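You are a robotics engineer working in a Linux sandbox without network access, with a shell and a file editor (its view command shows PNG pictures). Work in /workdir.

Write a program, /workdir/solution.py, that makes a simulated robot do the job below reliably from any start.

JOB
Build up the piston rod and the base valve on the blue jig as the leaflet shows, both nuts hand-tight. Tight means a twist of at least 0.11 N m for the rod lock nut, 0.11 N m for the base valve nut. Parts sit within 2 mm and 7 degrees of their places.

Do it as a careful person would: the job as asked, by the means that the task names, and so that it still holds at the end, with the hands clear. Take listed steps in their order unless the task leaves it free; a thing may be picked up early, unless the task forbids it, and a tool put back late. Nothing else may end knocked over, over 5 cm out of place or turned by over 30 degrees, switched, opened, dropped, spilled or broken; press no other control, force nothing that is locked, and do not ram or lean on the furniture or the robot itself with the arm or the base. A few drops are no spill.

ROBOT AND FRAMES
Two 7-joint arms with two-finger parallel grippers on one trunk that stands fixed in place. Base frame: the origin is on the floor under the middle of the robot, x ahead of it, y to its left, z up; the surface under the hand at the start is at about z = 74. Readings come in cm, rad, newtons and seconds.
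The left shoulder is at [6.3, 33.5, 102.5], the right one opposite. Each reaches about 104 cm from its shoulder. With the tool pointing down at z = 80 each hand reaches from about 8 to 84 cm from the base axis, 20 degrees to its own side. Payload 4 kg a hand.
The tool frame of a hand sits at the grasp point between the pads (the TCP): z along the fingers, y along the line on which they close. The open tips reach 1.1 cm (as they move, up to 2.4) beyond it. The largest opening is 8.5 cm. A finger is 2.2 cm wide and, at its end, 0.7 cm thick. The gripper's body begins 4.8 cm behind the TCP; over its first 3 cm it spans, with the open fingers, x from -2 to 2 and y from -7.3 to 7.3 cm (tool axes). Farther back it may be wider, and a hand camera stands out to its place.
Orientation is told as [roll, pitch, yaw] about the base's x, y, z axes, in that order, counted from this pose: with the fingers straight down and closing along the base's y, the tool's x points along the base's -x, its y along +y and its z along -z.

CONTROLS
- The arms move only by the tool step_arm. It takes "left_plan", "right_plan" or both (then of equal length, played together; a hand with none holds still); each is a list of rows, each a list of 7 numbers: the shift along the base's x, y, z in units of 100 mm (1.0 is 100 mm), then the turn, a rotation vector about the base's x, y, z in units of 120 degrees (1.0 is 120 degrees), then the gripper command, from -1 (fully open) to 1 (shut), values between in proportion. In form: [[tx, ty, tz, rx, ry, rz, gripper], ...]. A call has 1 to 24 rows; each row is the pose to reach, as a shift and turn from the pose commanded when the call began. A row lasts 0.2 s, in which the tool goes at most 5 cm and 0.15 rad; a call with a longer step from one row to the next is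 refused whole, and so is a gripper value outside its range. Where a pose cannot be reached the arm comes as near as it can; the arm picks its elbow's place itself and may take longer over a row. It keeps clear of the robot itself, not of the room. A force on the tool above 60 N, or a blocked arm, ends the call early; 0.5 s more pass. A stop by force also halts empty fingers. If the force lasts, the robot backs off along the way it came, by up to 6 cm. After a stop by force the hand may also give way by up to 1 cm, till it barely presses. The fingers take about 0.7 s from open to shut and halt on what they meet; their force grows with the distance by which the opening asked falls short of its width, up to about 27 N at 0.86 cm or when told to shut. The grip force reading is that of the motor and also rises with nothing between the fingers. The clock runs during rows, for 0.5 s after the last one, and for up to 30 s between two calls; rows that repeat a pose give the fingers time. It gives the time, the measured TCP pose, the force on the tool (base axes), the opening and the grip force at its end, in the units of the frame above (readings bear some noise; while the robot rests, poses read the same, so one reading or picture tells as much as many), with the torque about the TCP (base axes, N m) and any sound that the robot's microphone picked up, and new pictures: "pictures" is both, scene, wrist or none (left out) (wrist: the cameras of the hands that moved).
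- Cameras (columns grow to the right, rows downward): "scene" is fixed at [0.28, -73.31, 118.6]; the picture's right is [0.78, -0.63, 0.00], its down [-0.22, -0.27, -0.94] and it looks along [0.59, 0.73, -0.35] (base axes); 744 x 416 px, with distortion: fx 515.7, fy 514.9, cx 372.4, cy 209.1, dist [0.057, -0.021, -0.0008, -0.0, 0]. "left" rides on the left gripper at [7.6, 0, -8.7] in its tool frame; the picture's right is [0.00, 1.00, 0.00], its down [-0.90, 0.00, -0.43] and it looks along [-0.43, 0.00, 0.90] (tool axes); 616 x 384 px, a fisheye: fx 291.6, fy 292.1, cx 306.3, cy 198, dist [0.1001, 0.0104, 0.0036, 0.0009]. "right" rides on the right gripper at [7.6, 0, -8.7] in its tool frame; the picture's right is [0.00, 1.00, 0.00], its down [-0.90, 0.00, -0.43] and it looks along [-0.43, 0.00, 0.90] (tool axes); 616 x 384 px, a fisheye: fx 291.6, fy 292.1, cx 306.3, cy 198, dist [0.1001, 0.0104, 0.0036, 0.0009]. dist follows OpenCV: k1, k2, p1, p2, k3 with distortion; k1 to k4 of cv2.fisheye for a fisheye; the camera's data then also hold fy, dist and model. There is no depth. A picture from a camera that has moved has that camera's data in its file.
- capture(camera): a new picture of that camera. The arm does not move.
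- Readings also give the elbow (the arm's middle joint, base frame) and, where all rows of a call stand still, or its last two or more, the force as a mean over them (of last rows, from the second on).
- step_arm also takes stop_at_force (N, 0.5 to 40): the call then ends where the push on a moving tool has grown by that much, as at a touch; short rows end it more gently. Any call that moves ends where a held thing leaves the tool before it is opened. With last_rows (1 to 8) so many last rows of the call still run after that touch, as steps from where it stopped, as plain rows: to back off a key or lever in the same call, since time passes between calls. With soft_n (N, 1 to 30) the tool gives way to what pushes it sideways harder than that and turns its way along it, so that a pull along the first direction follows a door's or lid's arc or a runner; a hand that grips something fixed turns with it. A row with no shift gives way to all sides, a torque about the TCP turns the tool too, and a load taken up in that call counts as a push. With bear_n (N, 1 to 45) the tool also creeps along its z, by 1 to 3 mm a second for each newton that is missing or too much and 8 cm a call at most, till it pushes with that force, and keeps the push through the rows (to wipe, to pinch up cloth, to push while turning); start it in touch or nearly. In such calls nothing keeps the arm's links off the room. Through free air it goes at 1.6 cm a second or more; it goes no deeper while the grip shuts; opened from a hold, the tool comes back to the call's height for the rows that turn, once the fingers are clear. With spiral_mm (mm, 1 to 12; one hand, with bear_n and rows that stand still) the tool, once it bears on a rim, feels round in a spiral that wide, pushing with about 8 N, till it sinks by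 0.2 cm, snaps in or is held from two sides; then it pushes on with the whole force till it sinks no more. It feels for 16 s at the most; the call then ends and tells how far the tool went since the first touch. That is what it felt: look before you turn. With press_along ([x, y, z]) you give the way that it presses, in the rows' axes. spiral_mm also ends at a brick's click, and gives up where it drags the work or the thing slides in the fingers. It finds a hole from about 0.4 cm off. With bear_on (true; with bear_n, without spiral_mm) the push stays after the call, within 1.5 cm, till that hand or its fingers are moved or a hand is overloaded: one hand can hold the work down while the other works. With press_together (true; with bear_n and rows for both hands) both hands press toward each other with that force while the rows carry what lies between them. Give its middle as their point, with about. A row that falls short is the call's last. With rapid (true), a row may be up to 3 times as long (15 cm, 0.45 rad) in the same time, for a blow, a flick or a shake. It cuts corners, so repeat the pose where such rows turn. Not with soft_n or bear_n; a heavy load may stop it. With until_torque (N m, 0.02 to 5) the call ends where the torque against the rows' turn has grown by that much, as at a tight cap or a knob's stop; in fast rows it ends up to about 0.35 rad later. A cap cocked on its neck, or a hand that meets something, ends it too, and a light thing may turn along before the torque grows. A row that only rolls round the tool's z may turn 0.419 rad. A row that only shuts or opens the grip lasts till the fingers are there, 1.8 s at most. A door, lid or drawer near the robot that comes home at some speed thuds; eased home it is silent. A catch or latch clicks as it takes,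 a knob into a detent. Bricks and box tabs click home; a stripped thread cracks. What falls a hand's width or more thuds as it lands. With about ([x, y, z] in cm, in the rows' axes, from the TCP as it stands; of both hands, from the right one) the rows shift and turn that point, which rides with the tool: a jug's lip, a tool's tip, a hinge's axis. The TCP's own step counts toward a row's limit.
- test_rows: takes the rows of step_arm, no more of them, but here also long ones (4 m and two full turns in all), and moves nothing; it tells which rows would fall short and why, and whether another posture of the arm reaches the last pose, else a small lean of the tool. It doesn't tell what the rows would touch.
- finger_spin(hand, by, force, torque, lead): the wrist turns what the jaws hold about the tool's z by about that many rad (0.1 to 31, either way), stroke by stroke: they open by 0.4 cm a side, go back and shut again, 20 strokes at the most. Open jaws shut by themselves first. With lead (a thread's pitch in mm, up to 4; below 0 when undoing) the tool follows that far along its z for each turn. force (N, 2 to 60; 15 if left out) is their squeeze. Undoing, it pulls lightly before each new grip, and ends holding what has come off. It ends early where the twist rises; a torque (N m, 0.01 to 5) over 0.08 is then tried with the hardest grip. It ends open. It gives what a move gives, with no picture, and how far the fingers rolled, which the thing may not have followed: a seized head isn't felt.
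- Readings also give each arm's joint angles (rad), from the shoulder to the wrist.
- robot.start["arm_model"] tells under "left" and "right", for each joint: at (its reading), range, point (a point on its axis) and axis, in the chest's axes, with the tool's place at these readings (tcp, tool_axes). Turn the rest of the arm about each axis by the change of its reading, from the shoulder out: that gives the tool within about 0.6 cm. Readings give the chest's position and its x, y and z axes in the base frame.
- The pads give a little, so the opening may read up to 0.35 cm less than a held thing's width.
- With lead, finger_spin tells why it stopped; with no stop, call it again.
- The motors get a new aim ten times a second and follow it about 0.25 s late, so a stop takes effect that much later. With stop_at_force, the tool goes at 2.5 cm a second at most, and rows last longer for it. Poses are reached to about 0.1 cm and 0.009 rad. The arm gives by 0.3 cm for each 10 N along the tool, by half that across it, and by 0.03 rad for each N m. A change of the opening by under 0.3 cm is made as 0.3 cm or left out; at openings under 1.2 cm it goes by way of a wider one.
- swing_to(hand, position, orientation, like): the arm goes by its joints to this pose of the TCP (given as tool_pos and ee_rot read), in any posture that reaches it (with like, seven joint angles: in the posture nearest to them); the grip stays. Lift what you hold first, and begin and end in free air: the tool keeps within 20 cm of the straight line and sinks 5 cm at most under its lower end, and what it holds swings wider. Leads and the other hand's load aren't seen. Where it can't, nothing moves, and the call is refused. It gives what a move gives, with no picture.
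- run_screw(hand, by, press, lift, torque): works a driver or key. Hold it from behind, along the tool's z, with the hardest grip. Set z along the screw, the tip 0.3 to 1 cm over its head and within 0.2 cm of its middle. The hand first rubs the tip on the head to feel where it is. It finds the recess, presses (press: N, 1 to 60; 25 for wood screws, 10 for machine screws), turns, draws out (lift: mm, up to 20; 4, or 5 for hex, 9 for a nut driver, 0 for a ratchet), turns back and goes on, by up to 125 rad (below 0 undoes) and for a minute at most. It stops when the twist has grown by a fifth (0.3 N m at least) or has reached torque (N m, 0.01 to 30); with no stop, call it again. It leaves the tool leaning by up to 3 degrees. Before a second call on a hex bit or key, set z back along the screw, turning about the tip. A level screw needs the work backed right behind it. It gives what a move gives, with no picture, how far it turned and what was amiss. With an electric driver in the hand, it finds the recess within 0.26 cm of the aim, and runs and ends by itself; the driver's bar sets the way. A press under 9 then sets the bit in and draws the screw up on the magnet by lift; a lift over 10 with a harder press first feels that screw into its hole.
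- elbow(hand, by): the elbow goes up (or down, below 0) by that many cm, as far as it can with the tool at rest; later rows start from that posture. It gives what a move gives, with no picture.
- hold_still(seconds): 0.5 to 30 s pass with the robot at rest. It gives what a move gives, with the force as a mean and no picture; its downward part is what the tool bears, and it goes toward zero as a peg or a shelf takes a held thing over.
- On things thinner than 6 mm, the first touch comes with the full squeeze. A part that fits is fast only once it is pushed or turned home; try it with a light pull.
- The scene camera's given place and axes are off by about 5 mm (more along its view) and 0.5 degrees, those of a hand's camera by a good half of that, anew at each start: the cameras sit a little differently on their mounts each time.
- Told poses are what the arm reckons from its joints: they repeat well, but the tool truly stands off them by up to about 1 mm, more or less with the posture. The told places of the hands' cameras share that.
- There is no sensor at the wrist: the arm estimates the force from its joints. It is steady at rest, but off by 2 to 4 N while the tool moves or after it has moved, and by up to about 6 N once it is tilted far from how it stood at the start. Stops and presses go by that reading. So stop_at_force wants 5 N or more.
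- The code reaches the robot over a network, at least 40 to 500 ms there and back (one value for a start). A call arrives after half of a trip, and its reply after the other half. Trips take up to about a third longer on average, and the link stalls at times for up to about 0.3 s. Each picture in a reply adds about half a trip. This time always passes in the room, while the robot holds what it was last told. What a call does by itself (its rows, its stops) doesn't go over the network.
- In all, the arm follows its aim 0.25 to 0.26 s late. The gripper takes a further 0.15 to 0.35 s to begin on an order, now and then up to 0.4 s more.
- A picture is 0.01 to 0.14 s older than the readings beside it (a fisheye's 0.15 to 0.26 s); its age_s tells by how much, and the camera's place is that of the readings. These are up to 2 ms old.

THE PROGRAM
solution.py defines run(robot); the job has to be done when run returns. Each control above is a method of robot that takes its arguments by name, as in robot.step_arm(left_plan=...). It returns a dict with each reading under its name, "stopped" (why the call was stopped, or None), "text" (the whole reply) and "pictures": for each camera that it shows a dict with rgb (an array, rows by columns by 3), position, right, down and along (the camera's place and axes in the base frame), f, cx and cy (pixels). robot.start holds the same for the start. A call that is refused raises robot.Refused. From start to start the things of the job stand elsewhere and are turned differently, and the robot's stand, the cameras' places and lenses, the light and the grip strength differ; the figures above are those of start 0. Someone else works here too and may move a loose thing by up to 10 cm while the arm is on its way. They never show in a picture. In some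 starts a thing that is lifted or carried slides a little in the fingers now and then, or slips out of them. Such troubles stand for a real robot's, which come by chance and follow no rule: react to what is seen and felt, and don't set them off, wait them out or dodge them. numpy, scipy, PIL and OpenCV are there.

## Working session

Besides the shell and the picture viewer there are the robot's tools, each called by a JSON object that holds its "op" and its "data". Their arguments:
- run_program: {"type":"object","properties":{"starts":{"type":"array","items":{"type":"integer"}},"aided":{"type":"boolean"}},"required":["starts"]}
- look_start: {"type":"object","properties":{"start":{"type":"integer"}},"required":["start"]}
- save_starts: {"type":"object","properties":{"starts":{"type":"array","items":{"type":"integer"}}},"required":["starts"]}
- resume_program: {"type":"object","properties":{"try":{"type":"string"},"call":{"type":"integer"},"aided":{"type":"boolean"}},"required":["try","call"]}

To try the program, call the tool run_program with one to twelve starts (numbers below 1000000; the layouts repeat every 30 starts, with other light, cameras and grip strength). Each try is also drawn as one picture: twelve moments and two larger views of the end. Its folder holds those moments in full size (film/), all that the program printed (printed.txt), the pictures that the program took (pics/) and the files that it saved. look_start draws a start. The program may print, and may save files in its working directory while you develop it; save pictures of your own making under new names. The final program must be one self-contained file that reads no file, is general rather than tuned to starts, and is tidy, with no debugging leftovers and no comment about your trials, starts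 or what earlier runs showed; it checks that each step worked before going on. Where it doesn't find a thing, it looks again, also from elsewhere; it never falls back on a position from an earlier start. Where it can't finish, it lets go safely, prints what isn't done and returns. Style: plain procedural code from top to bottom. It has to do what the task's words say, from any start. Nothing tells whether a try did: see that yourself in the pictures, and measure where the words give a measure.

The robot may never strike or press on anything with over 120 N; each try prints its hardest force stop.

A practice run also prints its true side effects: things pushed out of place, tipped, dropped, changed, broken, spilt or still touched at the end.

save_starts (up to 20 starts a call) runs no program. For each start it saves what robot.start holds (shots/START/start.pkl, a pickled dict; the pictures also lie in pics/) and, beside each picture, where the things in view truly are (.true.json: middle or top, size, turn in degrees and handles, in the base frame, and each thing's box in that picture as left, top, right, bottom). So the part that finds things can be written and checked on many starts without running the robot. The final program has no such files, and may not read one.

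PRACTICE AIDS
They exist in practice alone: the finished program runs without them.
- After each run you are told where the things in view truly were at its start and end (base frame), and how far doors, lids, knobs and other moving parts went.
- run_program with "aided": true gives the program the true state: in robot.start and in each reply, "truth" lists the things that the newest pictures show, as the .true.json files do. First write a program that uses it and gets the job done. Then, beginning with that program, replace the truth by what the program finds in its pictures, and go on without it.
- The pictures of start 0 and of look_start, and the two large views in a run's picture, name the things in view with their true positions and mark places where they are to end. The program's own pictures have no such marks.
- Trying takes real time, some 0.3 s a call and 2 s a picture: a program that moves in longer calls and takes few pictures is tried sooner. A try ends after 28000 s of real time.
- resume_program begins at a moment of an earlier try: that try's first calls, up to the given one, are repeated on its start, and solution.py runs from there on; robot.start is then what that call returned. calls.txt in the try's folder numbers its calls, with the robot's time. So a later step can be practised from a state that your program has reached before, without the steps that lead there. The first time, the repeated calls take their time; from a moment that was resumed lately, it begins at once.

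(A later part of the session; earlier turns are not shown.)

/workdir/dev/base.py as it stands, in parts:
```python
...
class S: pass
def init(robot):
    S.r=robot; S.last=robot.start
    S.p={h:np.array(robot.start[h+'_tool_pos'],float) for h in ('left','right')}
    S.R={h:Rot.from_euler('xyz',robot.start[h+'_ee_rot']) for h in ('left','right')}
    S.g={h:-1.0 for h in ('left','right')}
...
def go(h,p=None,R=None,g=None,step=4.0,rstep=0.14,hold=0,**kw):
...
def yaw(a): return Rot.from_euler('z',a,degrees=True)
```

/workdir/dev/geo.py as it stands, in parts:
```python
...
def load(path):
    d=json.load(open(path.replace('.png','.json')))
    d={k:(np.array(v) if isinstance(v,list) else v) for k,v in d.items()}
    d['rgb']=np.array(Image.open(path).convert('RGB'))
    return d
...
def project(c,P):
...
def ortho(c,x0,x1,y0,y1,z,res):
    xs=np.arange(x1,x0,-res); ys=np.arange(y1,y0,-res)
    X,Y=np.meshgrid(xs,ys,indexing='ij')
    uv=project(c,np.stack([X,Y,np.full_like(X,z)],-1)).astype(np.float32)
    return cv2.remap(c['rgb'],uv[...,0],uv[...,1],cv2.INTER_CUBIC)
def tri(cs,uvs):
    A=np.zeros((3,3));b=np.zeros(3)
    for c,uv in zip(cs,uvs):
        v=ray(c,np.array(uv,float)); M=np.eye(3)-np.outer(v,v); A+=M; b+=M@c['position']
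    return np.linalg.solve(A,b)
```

View /tmp/a.png

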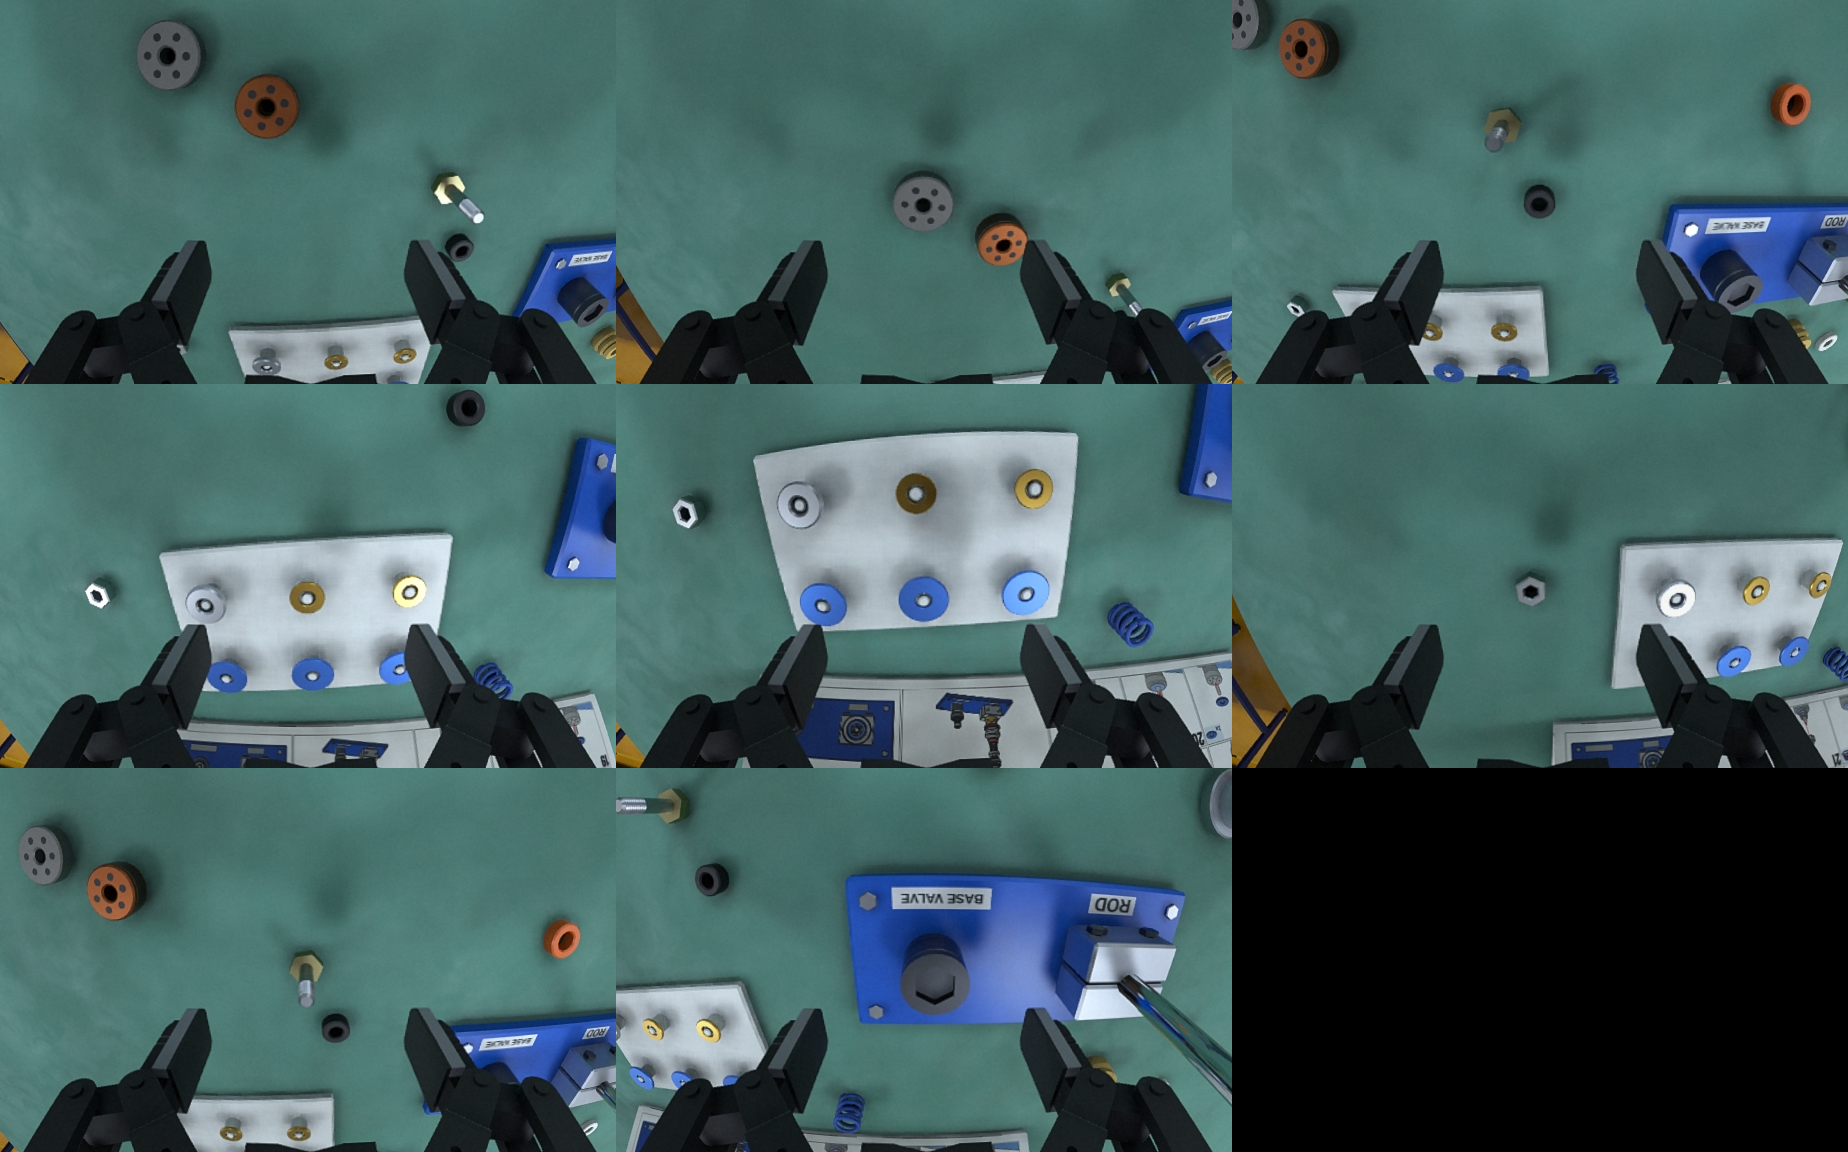

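View /tmp/b.png

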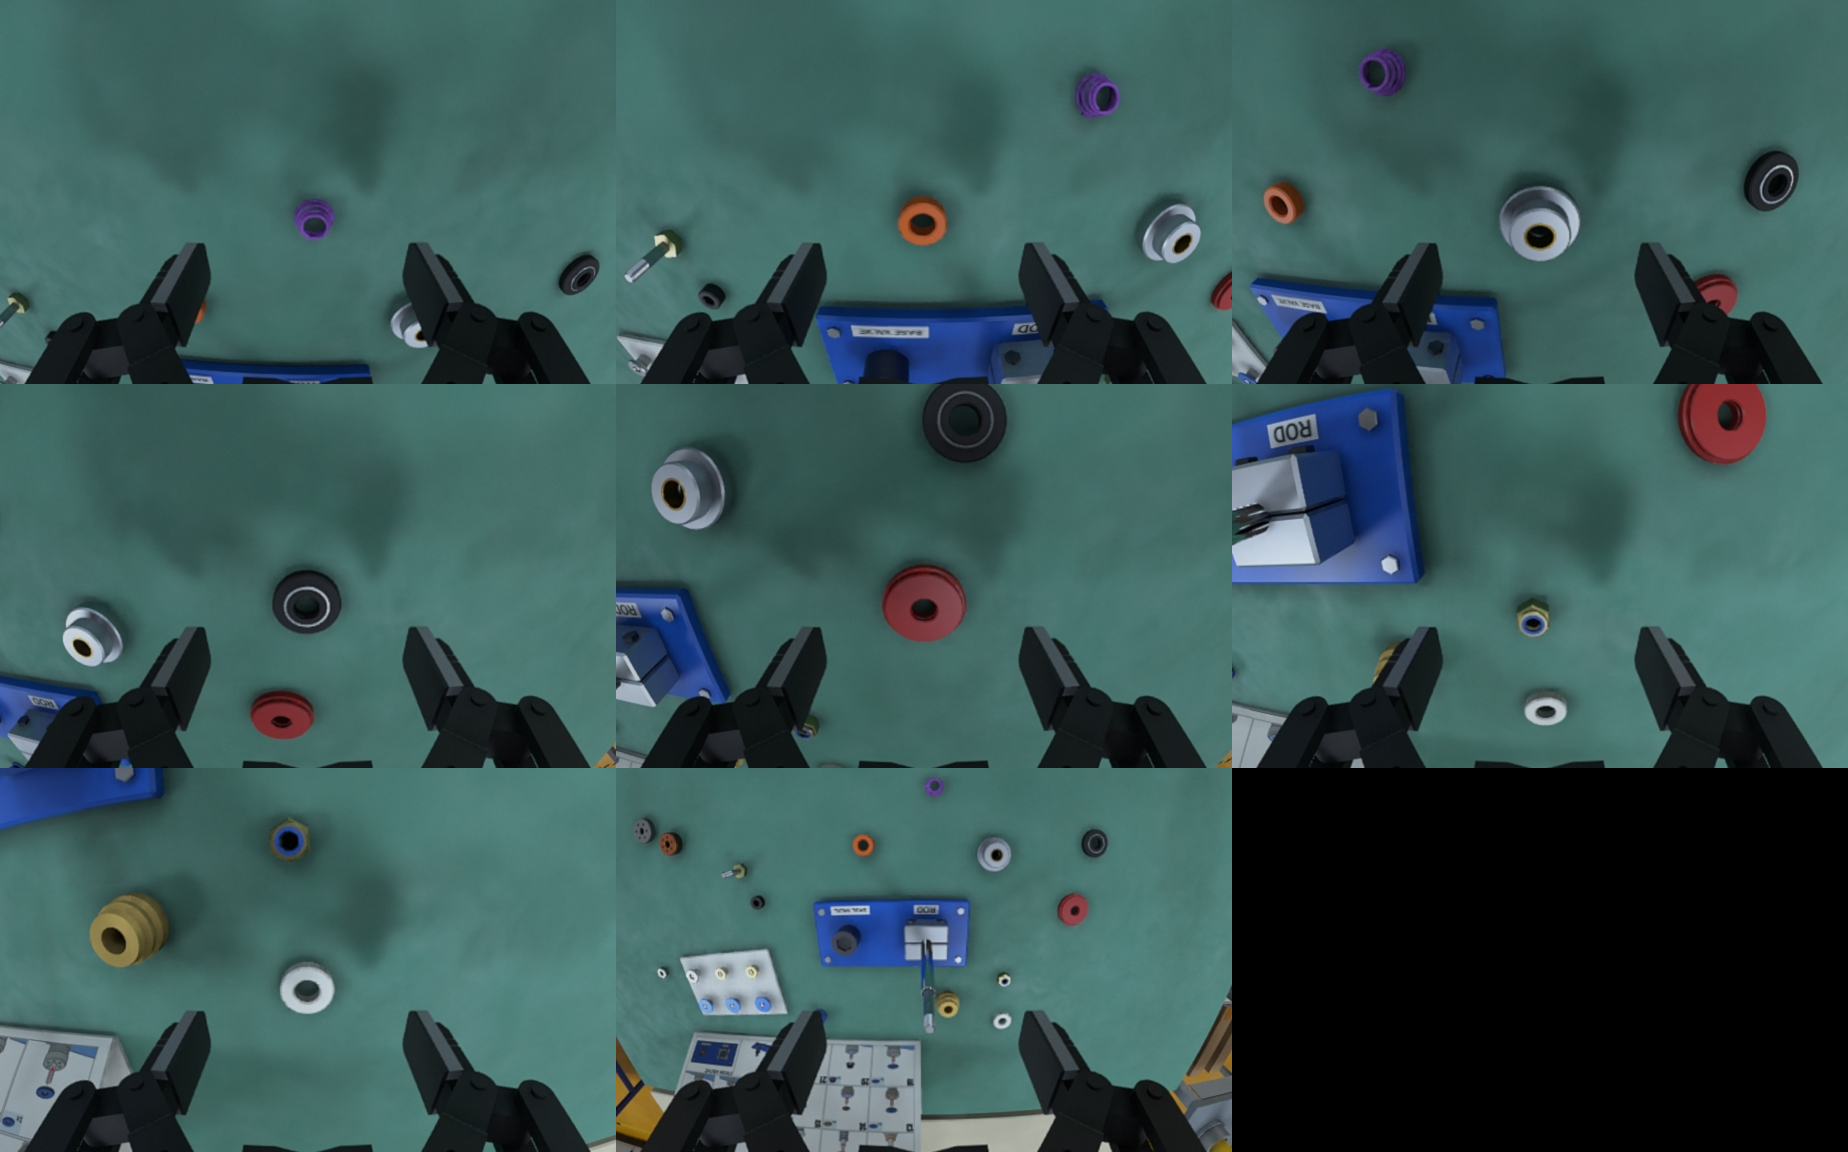

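```bash
cd /workdir
cat dev/base.py > solution.py; cat >> solution.py <<'EOF'
def run(robot):
    init(robot)
    go('right',[40,-35,108])
    go('left',[55,6.5,102])
    for a in (0,-45,-90,-135,-180):
        go('left',[55,6.5,102],yaw(a))
        go('left',[61,6.5,100],yaw(a),hold=2,pictures='wrist')
    go('left',[55,6.5,102],yaw(0))
    go('left',[57,6.5,97],yaw(0),hold=2,pictures='wrist')
    R=Rot.from_euler('y',-45,degrees=True)
    go('left',[50,6.5,100],R)
    for z in (96,91,86):
        go('left',[57,6.5,z],R,hold=2,pictures='both')
    go('left',[45,6.5,90],R)
    go('left',[45,20,100],yaw(0))
    go('left',[45,20,100],yaw(0),g=1,hold=6,pictures='wrist')
    go('left',[45,20,100],yaw(0),g=0.5,hold=6,pictures='wrist')
    print(S.last['left_gripper_width'])
    go('left',[45,20,100],yaw(0),g=0.,hold=6,pictures='wrist')
    print(S.last['left_gripper_width'])
    go('right',[50,-17,90])
    R=Rot.from_euler('y',-25,degrees=True)
    go('right',[51,-17,80],R,hold=2,pictures='wrist')
    go('right',[51,-17,84],yaw(0),hold=2)
    go('right',[58,-17,80.5],yaw(0),hold=2,pictures='wrist')
    go('right',[67,-4,84],yaw(0))
    go('right',[67,-4,81],yaw(0),hold=2,pictures='wrist')
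    go('right',[67,-4,84],yaw(0))
    go('right',[67,-36.5,84],yaw(0))
    go('right',[72,-36.5,78],yaw(0),hold=2,pictures='wrist')
    go('right',[72,-28.5,79.5],yaw(0),hold=2,pictures='wrist')
    go('right',[72,-20.5,79.5],yaw(0),hold=2,pictures='wrist')
    go('right',[60,-20.5,90],yaw(0),hold=2)
EOF
```

```text
(no output)
```

{"op": "run_program", "data": {"starts": [0]}}

```text
start 0: the program ran to its end; ended at 76 s after 35 calls; force stops 0; side effects: none; picture: runs/005_start0/film.png
truly, at the start (base frame, cm): foam buffer middle [70.5, 10.7, 75.3], turned 53.0 degrees; striker cap middle [56.3, 27.4, 74.5], turned 1.0 degrees; rod seal middle [47.4, 29.1, 74.4], turned 149.0 degrees; guide bush middle [49.7, 15.7, 75.0], turned -166.0 degrees; rebound bumper middle [48.7, 0.0, 74.5], turned 120.0 degrees; top-out spring middle [73.3, -8.8, 75.3], turned -150.0 degrees; spring collar middle [74.1, 19.4, 74.4], turned 91.0 degrees; stop plate middle [65.6, -28.8, 76.1], turned -86.0 degrees; small valve disc middle [64.9, -17.6, 76.0], turned -86.0 degrees; large valve disc middle [70.5, -17.3, 76.0], turned -86.0 degrees; banded piston middle [51.7, -25.6, 74.7], turned -132.0 degrees; large valve disc middle [70.8, -22.9, 76.0], turned -86.0 degrees; small valve disc middle [65.3, -23.2, 76.0], turned -86.0 degrees; spacer sleeve middle [55.2, -15.2, 74.5], turned 101.0 degrees; valve body middle [43.4, -32.6, 74.5], turned -36.0 degrees; large valve disc middle [71.2, -28.4, 76.0], turned -86.0 degrees
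truly, at the end (base frame, cm): foam buffer middle [70.5, 10.7, 75.3], turned 53.0 degrees; striker cap middle [56.3, 27.4, 74.5], turned 1.0 degrees; rod seal middle [47.4, 29.1, 74.4], turned 149.0 degrees; guide bush middle [49.7, 15.7, 75.0], turned -166.0 degrees; rebound bumper middle [48.7, 0.0, 74.5], turned 120.0 degrees; top-out spring middle [73.3, -8.8, 75.3], turned -150.0 degrees; spring collar middle [74.1, 19.4, 74.4], turned 91.0 degrees; stop plate middle [65.6, -28.8, 76.1], turned -86.0 degrees; small valve disc middle [64.9, -17.6, 76.0], turned -86.0 degrees; large valve disc middle [70.5, -17.3, 76.0], turned -86.0 degrees; banded piston middle [51.7, -25.6, 74.7], turned -132.0 degrees; large valve disc middle [70.8, -22.9, 76.0], turned -86.0 degrees; small valve disc middle [65.3, -23.2, 76.0], turned -86.0 degrees; spacer sleeve middle [55.2, -15.2, 74.5], turned 101.0 degrees; valve body middle [43.4, -32.6, 74.5], turned -36.0 degrees; large valve disc middle [71.2, -28.4, 76.0], turned -86.0 degrees
2.08
4.28
```

```bash
cd /workdir; ls runs/*/pics/*.png | grep 005_
```

```text
runs/004_start0/pics/005_right.png
runs/005_start0/pics/000_left.png
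runs/005_start0/pics/000_right.png
runs/005_start0/pics/000_scene.png
runs/005_start0/pics/005_left.png
runs/005_start0/pics/007_left.png
runs/005_start0/pics/010_left.png
runs/005_start0/pics/012_left.png
runs/005_start0/pics/015_left.png
runs/005_start0/pics/018_left.png
runs/005_start0/pics/020_left.png
runs/005_start0/pics/020_scene.png
runs/005_start0/pics/021_left.png
runs/005_start0/pics/021_scene.png
runs/005_start0/pics/022_left.png
runs/005_start0/pics/022_scene.png
runs/005_start0/pics/025_left.png
runs/005_start0/pics/027_left.png
runs/005_start0/pics/028_left.png
runs/005_start0/pics/031_right.png
runs/005_start0/pics/034_right.png
runs/005_start0/pics/037_right.png
runs/005_start0/pics/041_right.png
runs/005_start0/pics/042_right.png
runs/005_start0/pics/043_right.png
```

```bash
cd /workdir/dev; cat > mont.py <<'EOF'
import sys,glob
from PIL import Image, ImageDraw
def mont(fs,out,cols=3,crop=None,scale=1):
    ims=[Image.open(f).convert('RGB') for f in fs]
    if crop: ims=[i.crop(crop) for i in ims]
    if scale!=1: ims=[i.resize((int(i.width*scale),int(i.height*scale)),Image.BICUBIC) for i in ims]
    w=max(i.width for i in ims);h=max(i.height for i in ims)
    W=Image.new('RGB',(w*cols,h*((len(ims)+cols-1)//cols)))
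    for k,(i,f) in enumerate(zip(ims,fs)):
        ImageDraw.Draw(i).text((2,2),f.split('/')[-1][:-4],fill=(255,255,0)); W.paste(i,((k%cols)*w,(k//cols)*h))
    W.save(out)
EOF
python3 -c "
from mont import *
fs=sorted(glob.glob('../runs/005_start0/pics/0*_left.png'))[1:]
mont(fs,'/tmp/a.png')
"
```

```text
(no output)
```

View /tmp/a.png

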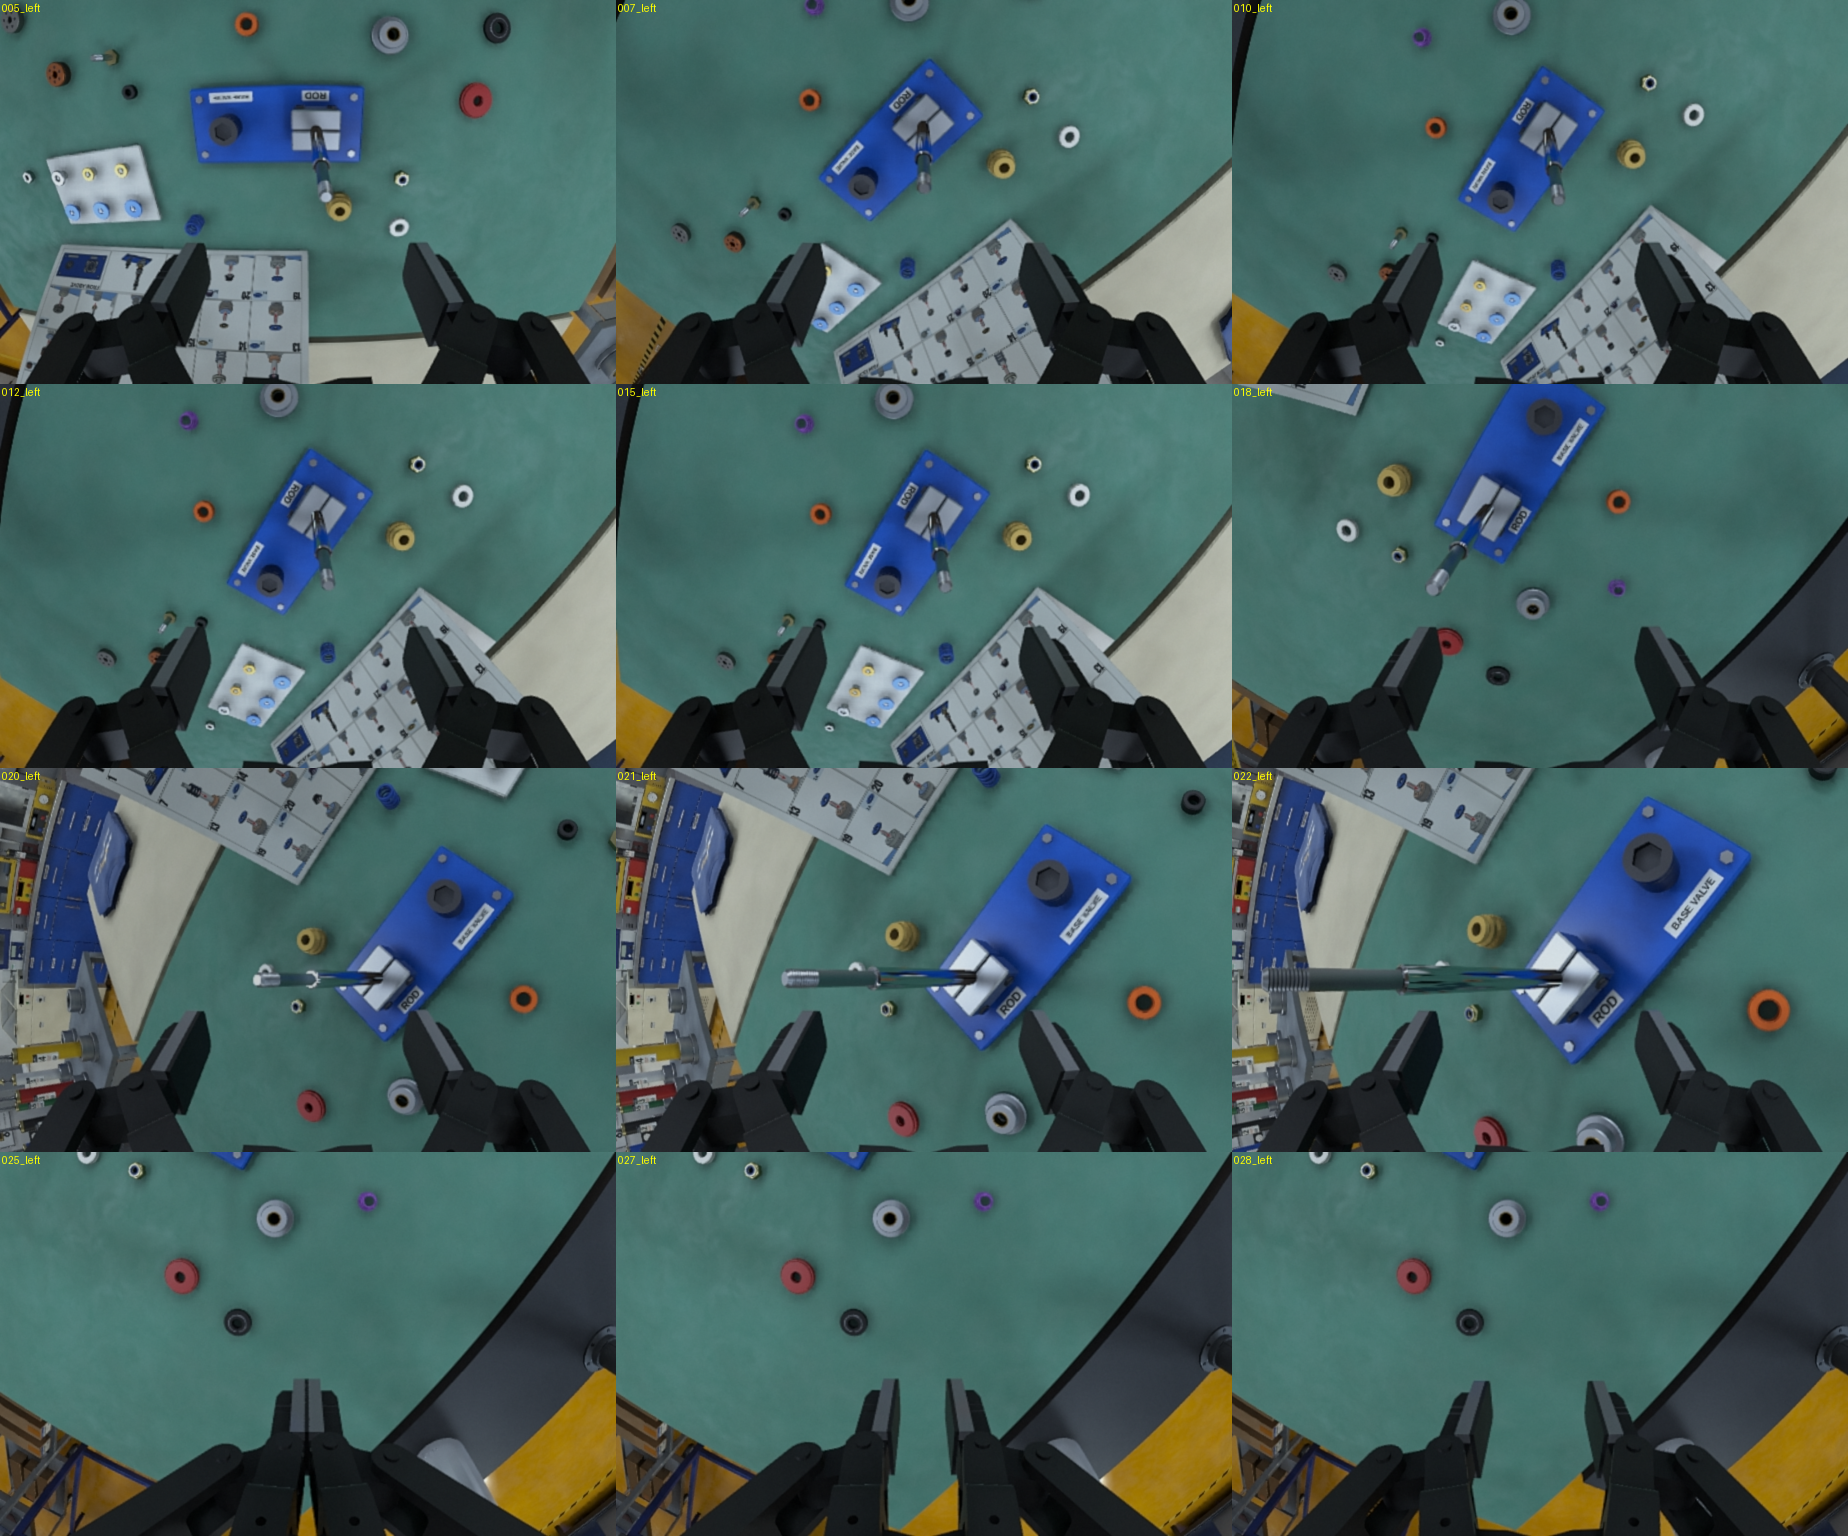

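```bash
cd /workdir/dev; python3 -c "
from mont import *
fs=sorted(glob.glob('../runs/005_start0/pics/0*_right.png'))[1:]
mont(fs,'/tmp/a.png',crop=(156,0,456,260),scale=2)
from geo import *
c=load('../runs/005_start0/pics/022_left.png')
c2=load('../runs/005_start0/pics/021_left.png')
c3=load('../runs/005_start0/pics/005_left.png')
tip=tri([c2,c3],[(786-616,977-768),(326,197)]); print(tip)
base=tri([c,c3],[(1562-1232,978-768),(316,130)]); print(base)
# side view of rod in the plane facing the camera
def side(c,p,z0,z1,w,res):
    n=c['position']-p; n[2]=0; n/=np.linalg.norm(n); t=np.array([-n[1],n[0],0])
    Z,T=np.meshgrid(np.arange(z0,z1,res),np.arange(-w,w,res))
    P=np.array([p[0],p[1],0])+T[...,None]*t; P[...,2]=Z
    uv=project(c,P).astype(np.float32)
    return cv2.remap(c['rgb'],uv[...,0],uv[...,1],cv2.INTER_CUBIC)
ims=[side(k,tip.copy(),77,96,1.5,0.01) for k in (c,c2)]
im=np.vstack(ims)
for z in range(77,96): cv2.putText(im,str(z),((z-77)*100,20),0,0.5,(255,255,0)); im[:40,(z-77)*100]=255;im[280:320,(z-77)*100]=255
Image.fromarray(im).save('/tmp/b.png')
"
```

```text
[60.04302618  7.60091902 94.46115449]
[60.14622064  7.63755625 77.06839446]
```

View /tmp/a.png

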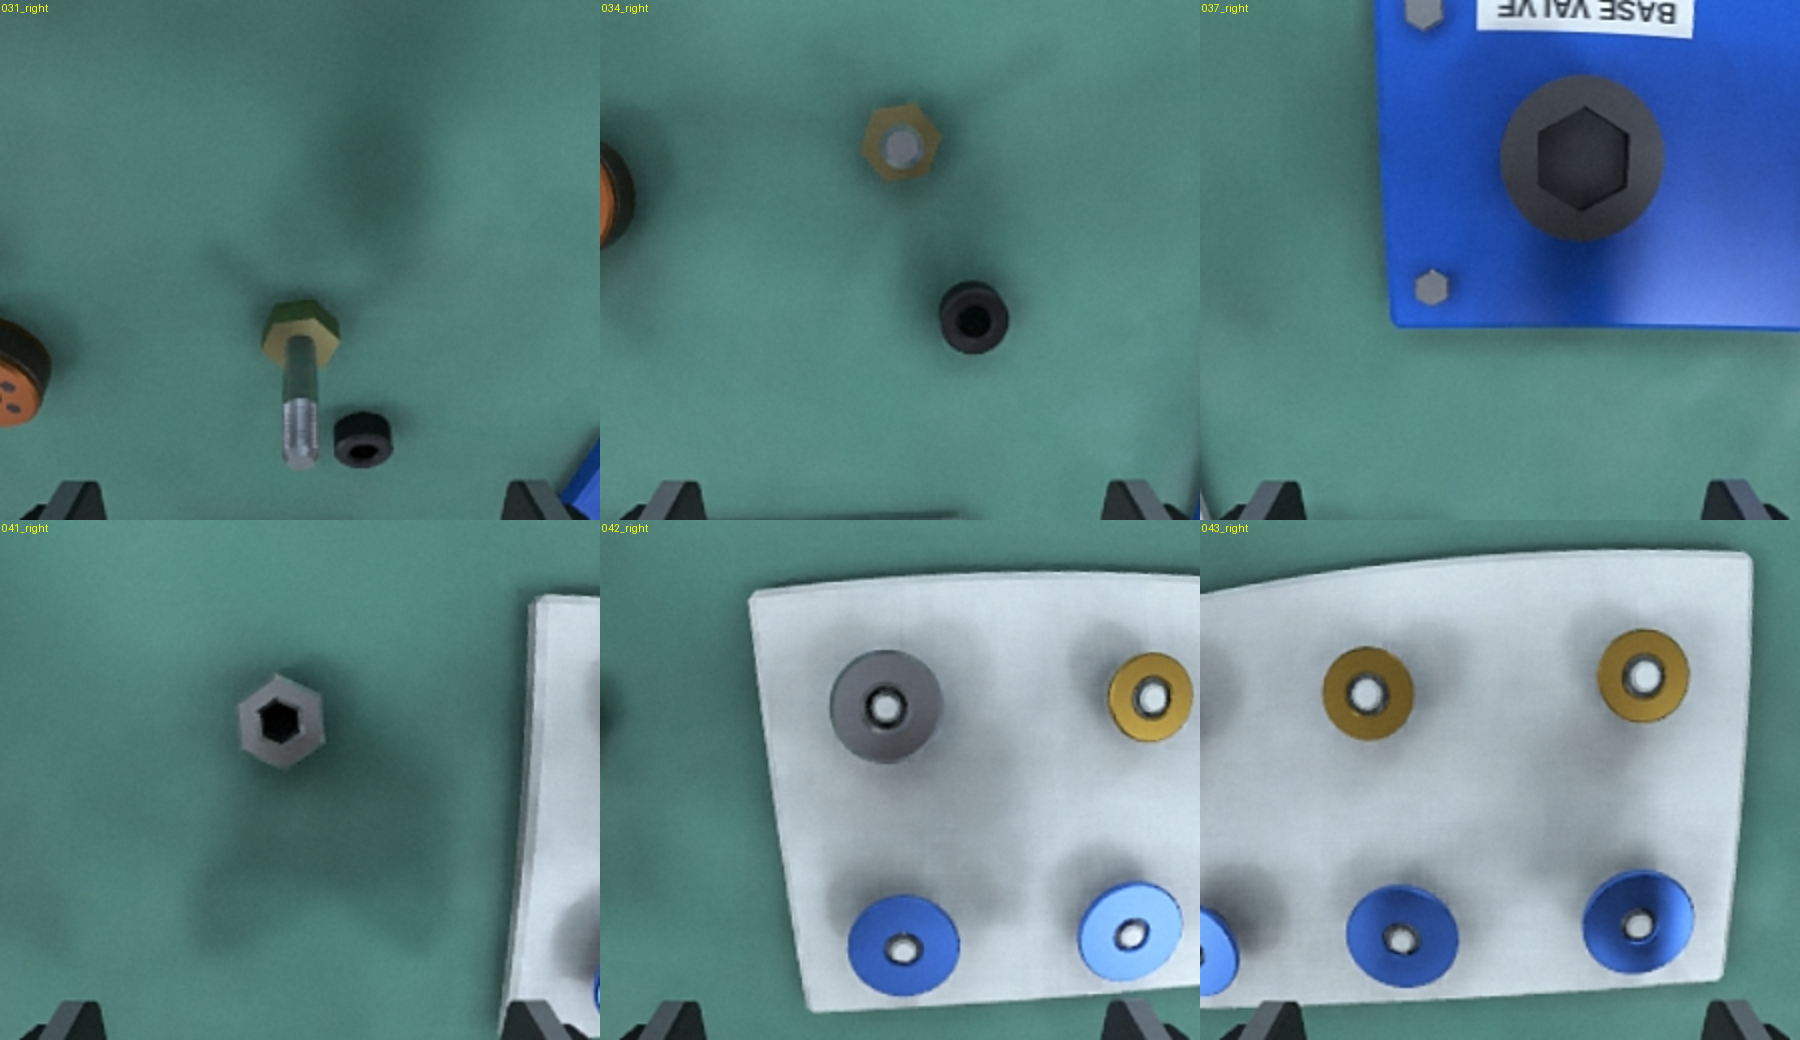

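View /tmp/b.png

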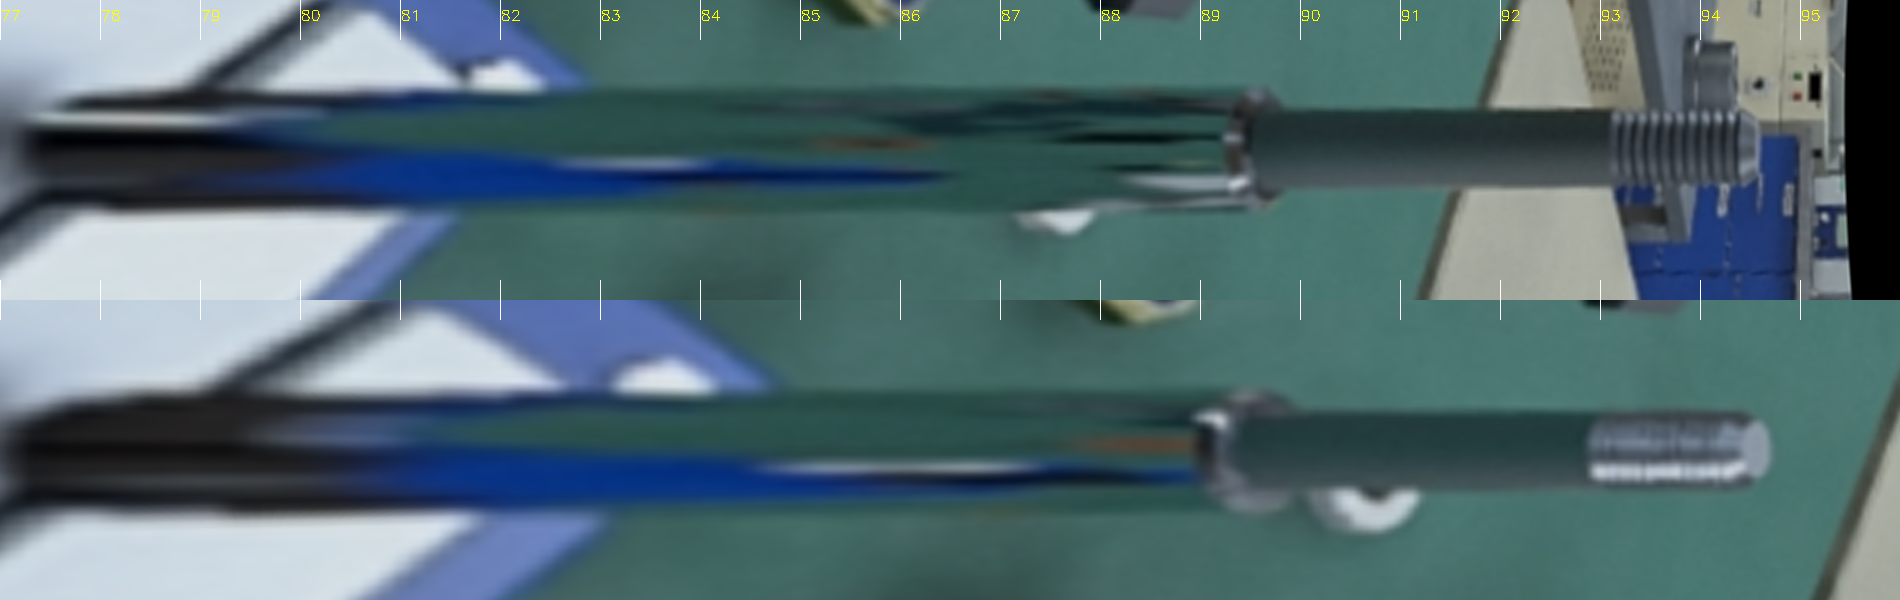

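```bash
cd /workdir/dev
python3 -c "
from geo import *
import json
for k in range(2):
  W=np.zeros((4*330,4*480,3),np.uint8)
  for i in range(16):
    s=k*16+i
    if s>=30: break
    a=load(f'../shots/{s}/pics/000_left.png'); b=load(f'../shots/{s}/pics/000_right.png'); c=load(f'../shots/{s}/pics/000_scene.png')
    ims=[ortho(q,20,108,-68,60,74.5,88/330)[:330,:480] for q in (a,b,c)]
    im=np.maximum(ims[0],0)
    dark=(ims[0].max(2)<45)|(np.arange(480)[None,:]>260)&(ims[1].max(2)>=45)
    im=np.where(dark[...,None],ims[1],ims[0]).copy()
    cv2.putText(im,str(s),(5,20),0,0.7,(255,255,0),2)
    W[(i//4)*330:(i//4+1)*330,(i%4)*480:(i%4+1)*480]=im
  Image.fromarray(W).save(f'/tmp/m{k}.png')
P=[]
for s in range(30):
    seen={}
    for c in ['scene','left','right']:
        for t in json.load(open(f'../shots/{s}/pics/000_{c}.true.json'))['things']:
            seen[(t['name'],tuple(t['centre']))]=t
    L=[(t['name'],t['centre']) for t in seen.values()]
    far=max(L,key=lambda t:min(np.hypot(t[1][0]-6,t[1][1]-33.3),np.hypot(t[1][0]-6,t[1][1]+33.3)))
    loose=np.array([c[:2] for n,c in L if 'disc' not in n and 'plate' not in n])
    D=np.linalg.norm(loose[:,None]-loose[None],axis=2)+np.eye(len(loose))*99
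    print(s,far,round(min(np.hypot(far[1][0]-6,far[1][1]-33.3),np.hypot(far[1][0]-6,far[1][1]+33.3)),1),'x',loose[:,0].min(),loose[:,0].max(),'y',loose[:,1].min(),loose[:,1].max(),'mind',D.min().round(1),'tilt',set(t['tilt'] for t in seen.values()),set(t['foot_top_z'][0] for t in seen.values()), [ (t['centre'][:2],t['yaw']) for t in seen.values() if t['name']=='stop plate'])
"
```

```text
0 ('top-out spring', [73.3, -8.8, 75.3]) 71.6 x 43.4 74.1 y -32.6 29.1 mind 9.1 tilt {0} {74.0, 75.9} [([65.6, -28.8], -86.0)]
1 ('top-out spring', [84.2, 12.0, 75.3]) 81.0 x 36.4 84.2 y -32.8 23.2 mind 5.6 tilt {0} {74.0, 75.9} [([66.8, -40.1], -78.0)]
2 ('top-out spring', [92.8, 8.2, 75.3]) 90.4 x 50.5 92.8 y -44.7 16.6 mind 5.6 tilt {0} {74.0, 75.9} [([70.6, -34.4], -80.0)]
3 ('foam buffer', [85.7, 29.5, 75.3]) 79.8 x 32.5 85.7 y -26.1 29.5 mind 9.1 tilt {0} {74.0, 75.9} [([61.1, -38.2], -114.0)]
4 ('top-out spring', [73.6, 10.0, 75.3]) 71.5 x 41.7 73.6 y -6.6 50.0 mind 7.3 tilt {0} {74.0, 75.9} [([63.3, -18.8], -95.0)]
5 ('rebound bumper', [75.4, 10.7, 74.5]) 73.0 x 40.0 75.4 y -43.1 29.2 mind 6.5 tilt {0} {74.0, 75.9} [([57.9, -39.5], -85.0)]
6 ('top-out spring', [86.4, 33.8, 75.3]) 80.4 x 39.9 86.4 y -35.2 34.3 mind 7.5 tilt {0} {74.0, 75.9} [([68.7, -37.6], -73.0)]
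7 ('foam buffer', [91.5, 22.8, 75.3]) 86.1 x 39.3 91.5 y -33.1 28.0 mind 9.9 tilt {0} {74.0, 75.9} [([56.0, -30.8], -88.0)]
8 ('valve body', [72.3, -1.8, 74.5]) 73.4 x 40.0 74.6 y -11.3 34.7 mind 7.4 tilt {0} {74.0, 75.9} [([67.6, -36.3], -85.0)]
9 ('guide bush', [86.6, 31.1, 75.0]) 80.6 x 54.3 86.6 y -40.5 31.1 mind 6.8 tilt {0} {74.0, 75.9} [([63.5, -28.9], -105.0)]
10 ('spring collar', [73.9, 6.1, 74.4]) 73.1 x 48.8 76.7 y -13.7 43.0 mind 5.7 tilt {0} {74.0, 75.9} [([71.2, -31.6], -86.0)]
11 ('spacer sleeve', [82.8, -9.7, 74.5]) 80.3 x 50.6 82.8 y -20.8 47.7 mind 8.5 tilt {0} {74.0, 75.9} [([67.8, -28.5], -98.0)]
12 ('rebound bumper', [88.9, 18.6, 74.5]) 84.2 x 40.3 88.9 y -5.9 36.4 mind 6.9 tilt {0} {74.0, 75.9} [([63.4, -23.3], -111.0)]
13 ('rod seal', [83.1, 17.0, 74.4]) 78.8 x 45.9 83.6 y -9.5 43.1 mind 5.9 tilt {0} {74.0, 75.9} [([63.0, -31.5], -97.0)]
14 ('foam buffer', [83.3, 0.7, 75.3]) 83.9 x 36.8 83.3 y -31.6 15.8 mind 5.7 tilt {0} {74.0, 75.9} [([66.6, -39.4], -91.0)]
15 ('spring collar', [83.1, 25.3, 74.4]) 77.5 x 44.6 83.1 y -36.4 25.3 mind 10.2 tilt {0} {74.0, 75.9} [([68.2, -38.9], -108.0)]
16 ('spacer sleeve', [78.9, -22.8, 74.5]) 73.7 x 43.6 78.9 y -41.7 26.6 mind 6.5 tilt {0} {74.0, 75.9} [([67.3, -41.9], -90.0)]
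17 ('top-out spring', [74.9, 5.9, 75.3]) 74.1 x 42.1 74.9 y -24.1 33.6 mind 6.0 tilt {0} {74.0, 75.9} [([67.0, -24.0], -62.0)]
18 ('top-out spring', [93.6, 20.4, 75.3]) 88.5 x 49.3 93.6 y -42.3 43.5 mind 8.0 tilt {0} {74.0, 75.9} [([70.7, -30.1], -93.0)]
19 ('large valve disc', [73.3, -16.5, 76.0]) 69.4 x 32.8 69.3 y -10.7 37.1 mind 5.5 tilt {0} {74.0, 75.9} [([67.5, -27.6], -91.0)]
20 ('rebound bumper', [79.1, 27.5, 74.5]) 73.3 x 41.3 79.1 y -25.5 31.3 mind 7.3 tilt {0} {74.0, 75.9} [([66.4, -30.1], -83.0)]
21 ('top-out spring', [79.1, 14.2, 75.3]) 75.6 x 46.3 79.1 y -35.9 27.8 mind 6.7 tilt {0} {74.0, 75.9} [([66.7, -42.1], -90.0)]
22 ('striker cap', [91.9, 28.7, 74.5]) 86.0 x 44.1 91.9 y -38.7 37.5 mind 7.5 tilt {0} {74.0, 75.9} [([71.1, -30.2], -59.0)]
23 ('banded piston', [75.6, 3.6, 74.7]) 75.7 x 44.9 78.5 y -41.9 42.1 mind 5.3 tilt {0} {74.0, 75.9} [([66.2, -33.4], -92.0)]
24 ('striker cap', [86.9, 42.4, 74.5]) 81.4 x 50.0 86.9 y -32.6 42.4 mind 10.5 tilt {0} {74.0, 75.9} [([68.3, -21.7], -95.0)]
25 ('spring collar', [73.3, 41.2, 74.4]) 67.8 x 37.0 73.3 y -12.1 41.2 mind 7.3 tilt {0} {74.0, 75.9} [([61.6, -33.4], -91.0)]
26 ('guide bush', [83.7, 10.7, 75.0]) 80.9 x 38.8 83.7 y -46.6 33.5 mind 12.3 tilt {0} {74.0, 75.9} [([60.6, -38.7], -120.0)]
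27 ('rebound bumper', [76.1, -1.0, 74.5]) 77.2 x 42.1 79.2 y -49.5 27.8 mind 9.6 tilt {0} {74.0, 75.9} [([71.6, -37.9], -79.0)]
28 ('striker cap', [77.7, 33.4, 74.5]) 71.7 x 37.9 77.7 y -30.3 45.7 mind 8.3 tilt {0} {74.0, 75.9} [([59.7, -20.3], -89.0)]
29 ('guide bush', [71.0, -5.7, 75.0]) 70.6 x 39.8 71.0 y -40.2 30.2 mind 6.0 tilt {0} {74.0, 75.9} [([66.4, -33.0], -68.0)]
```

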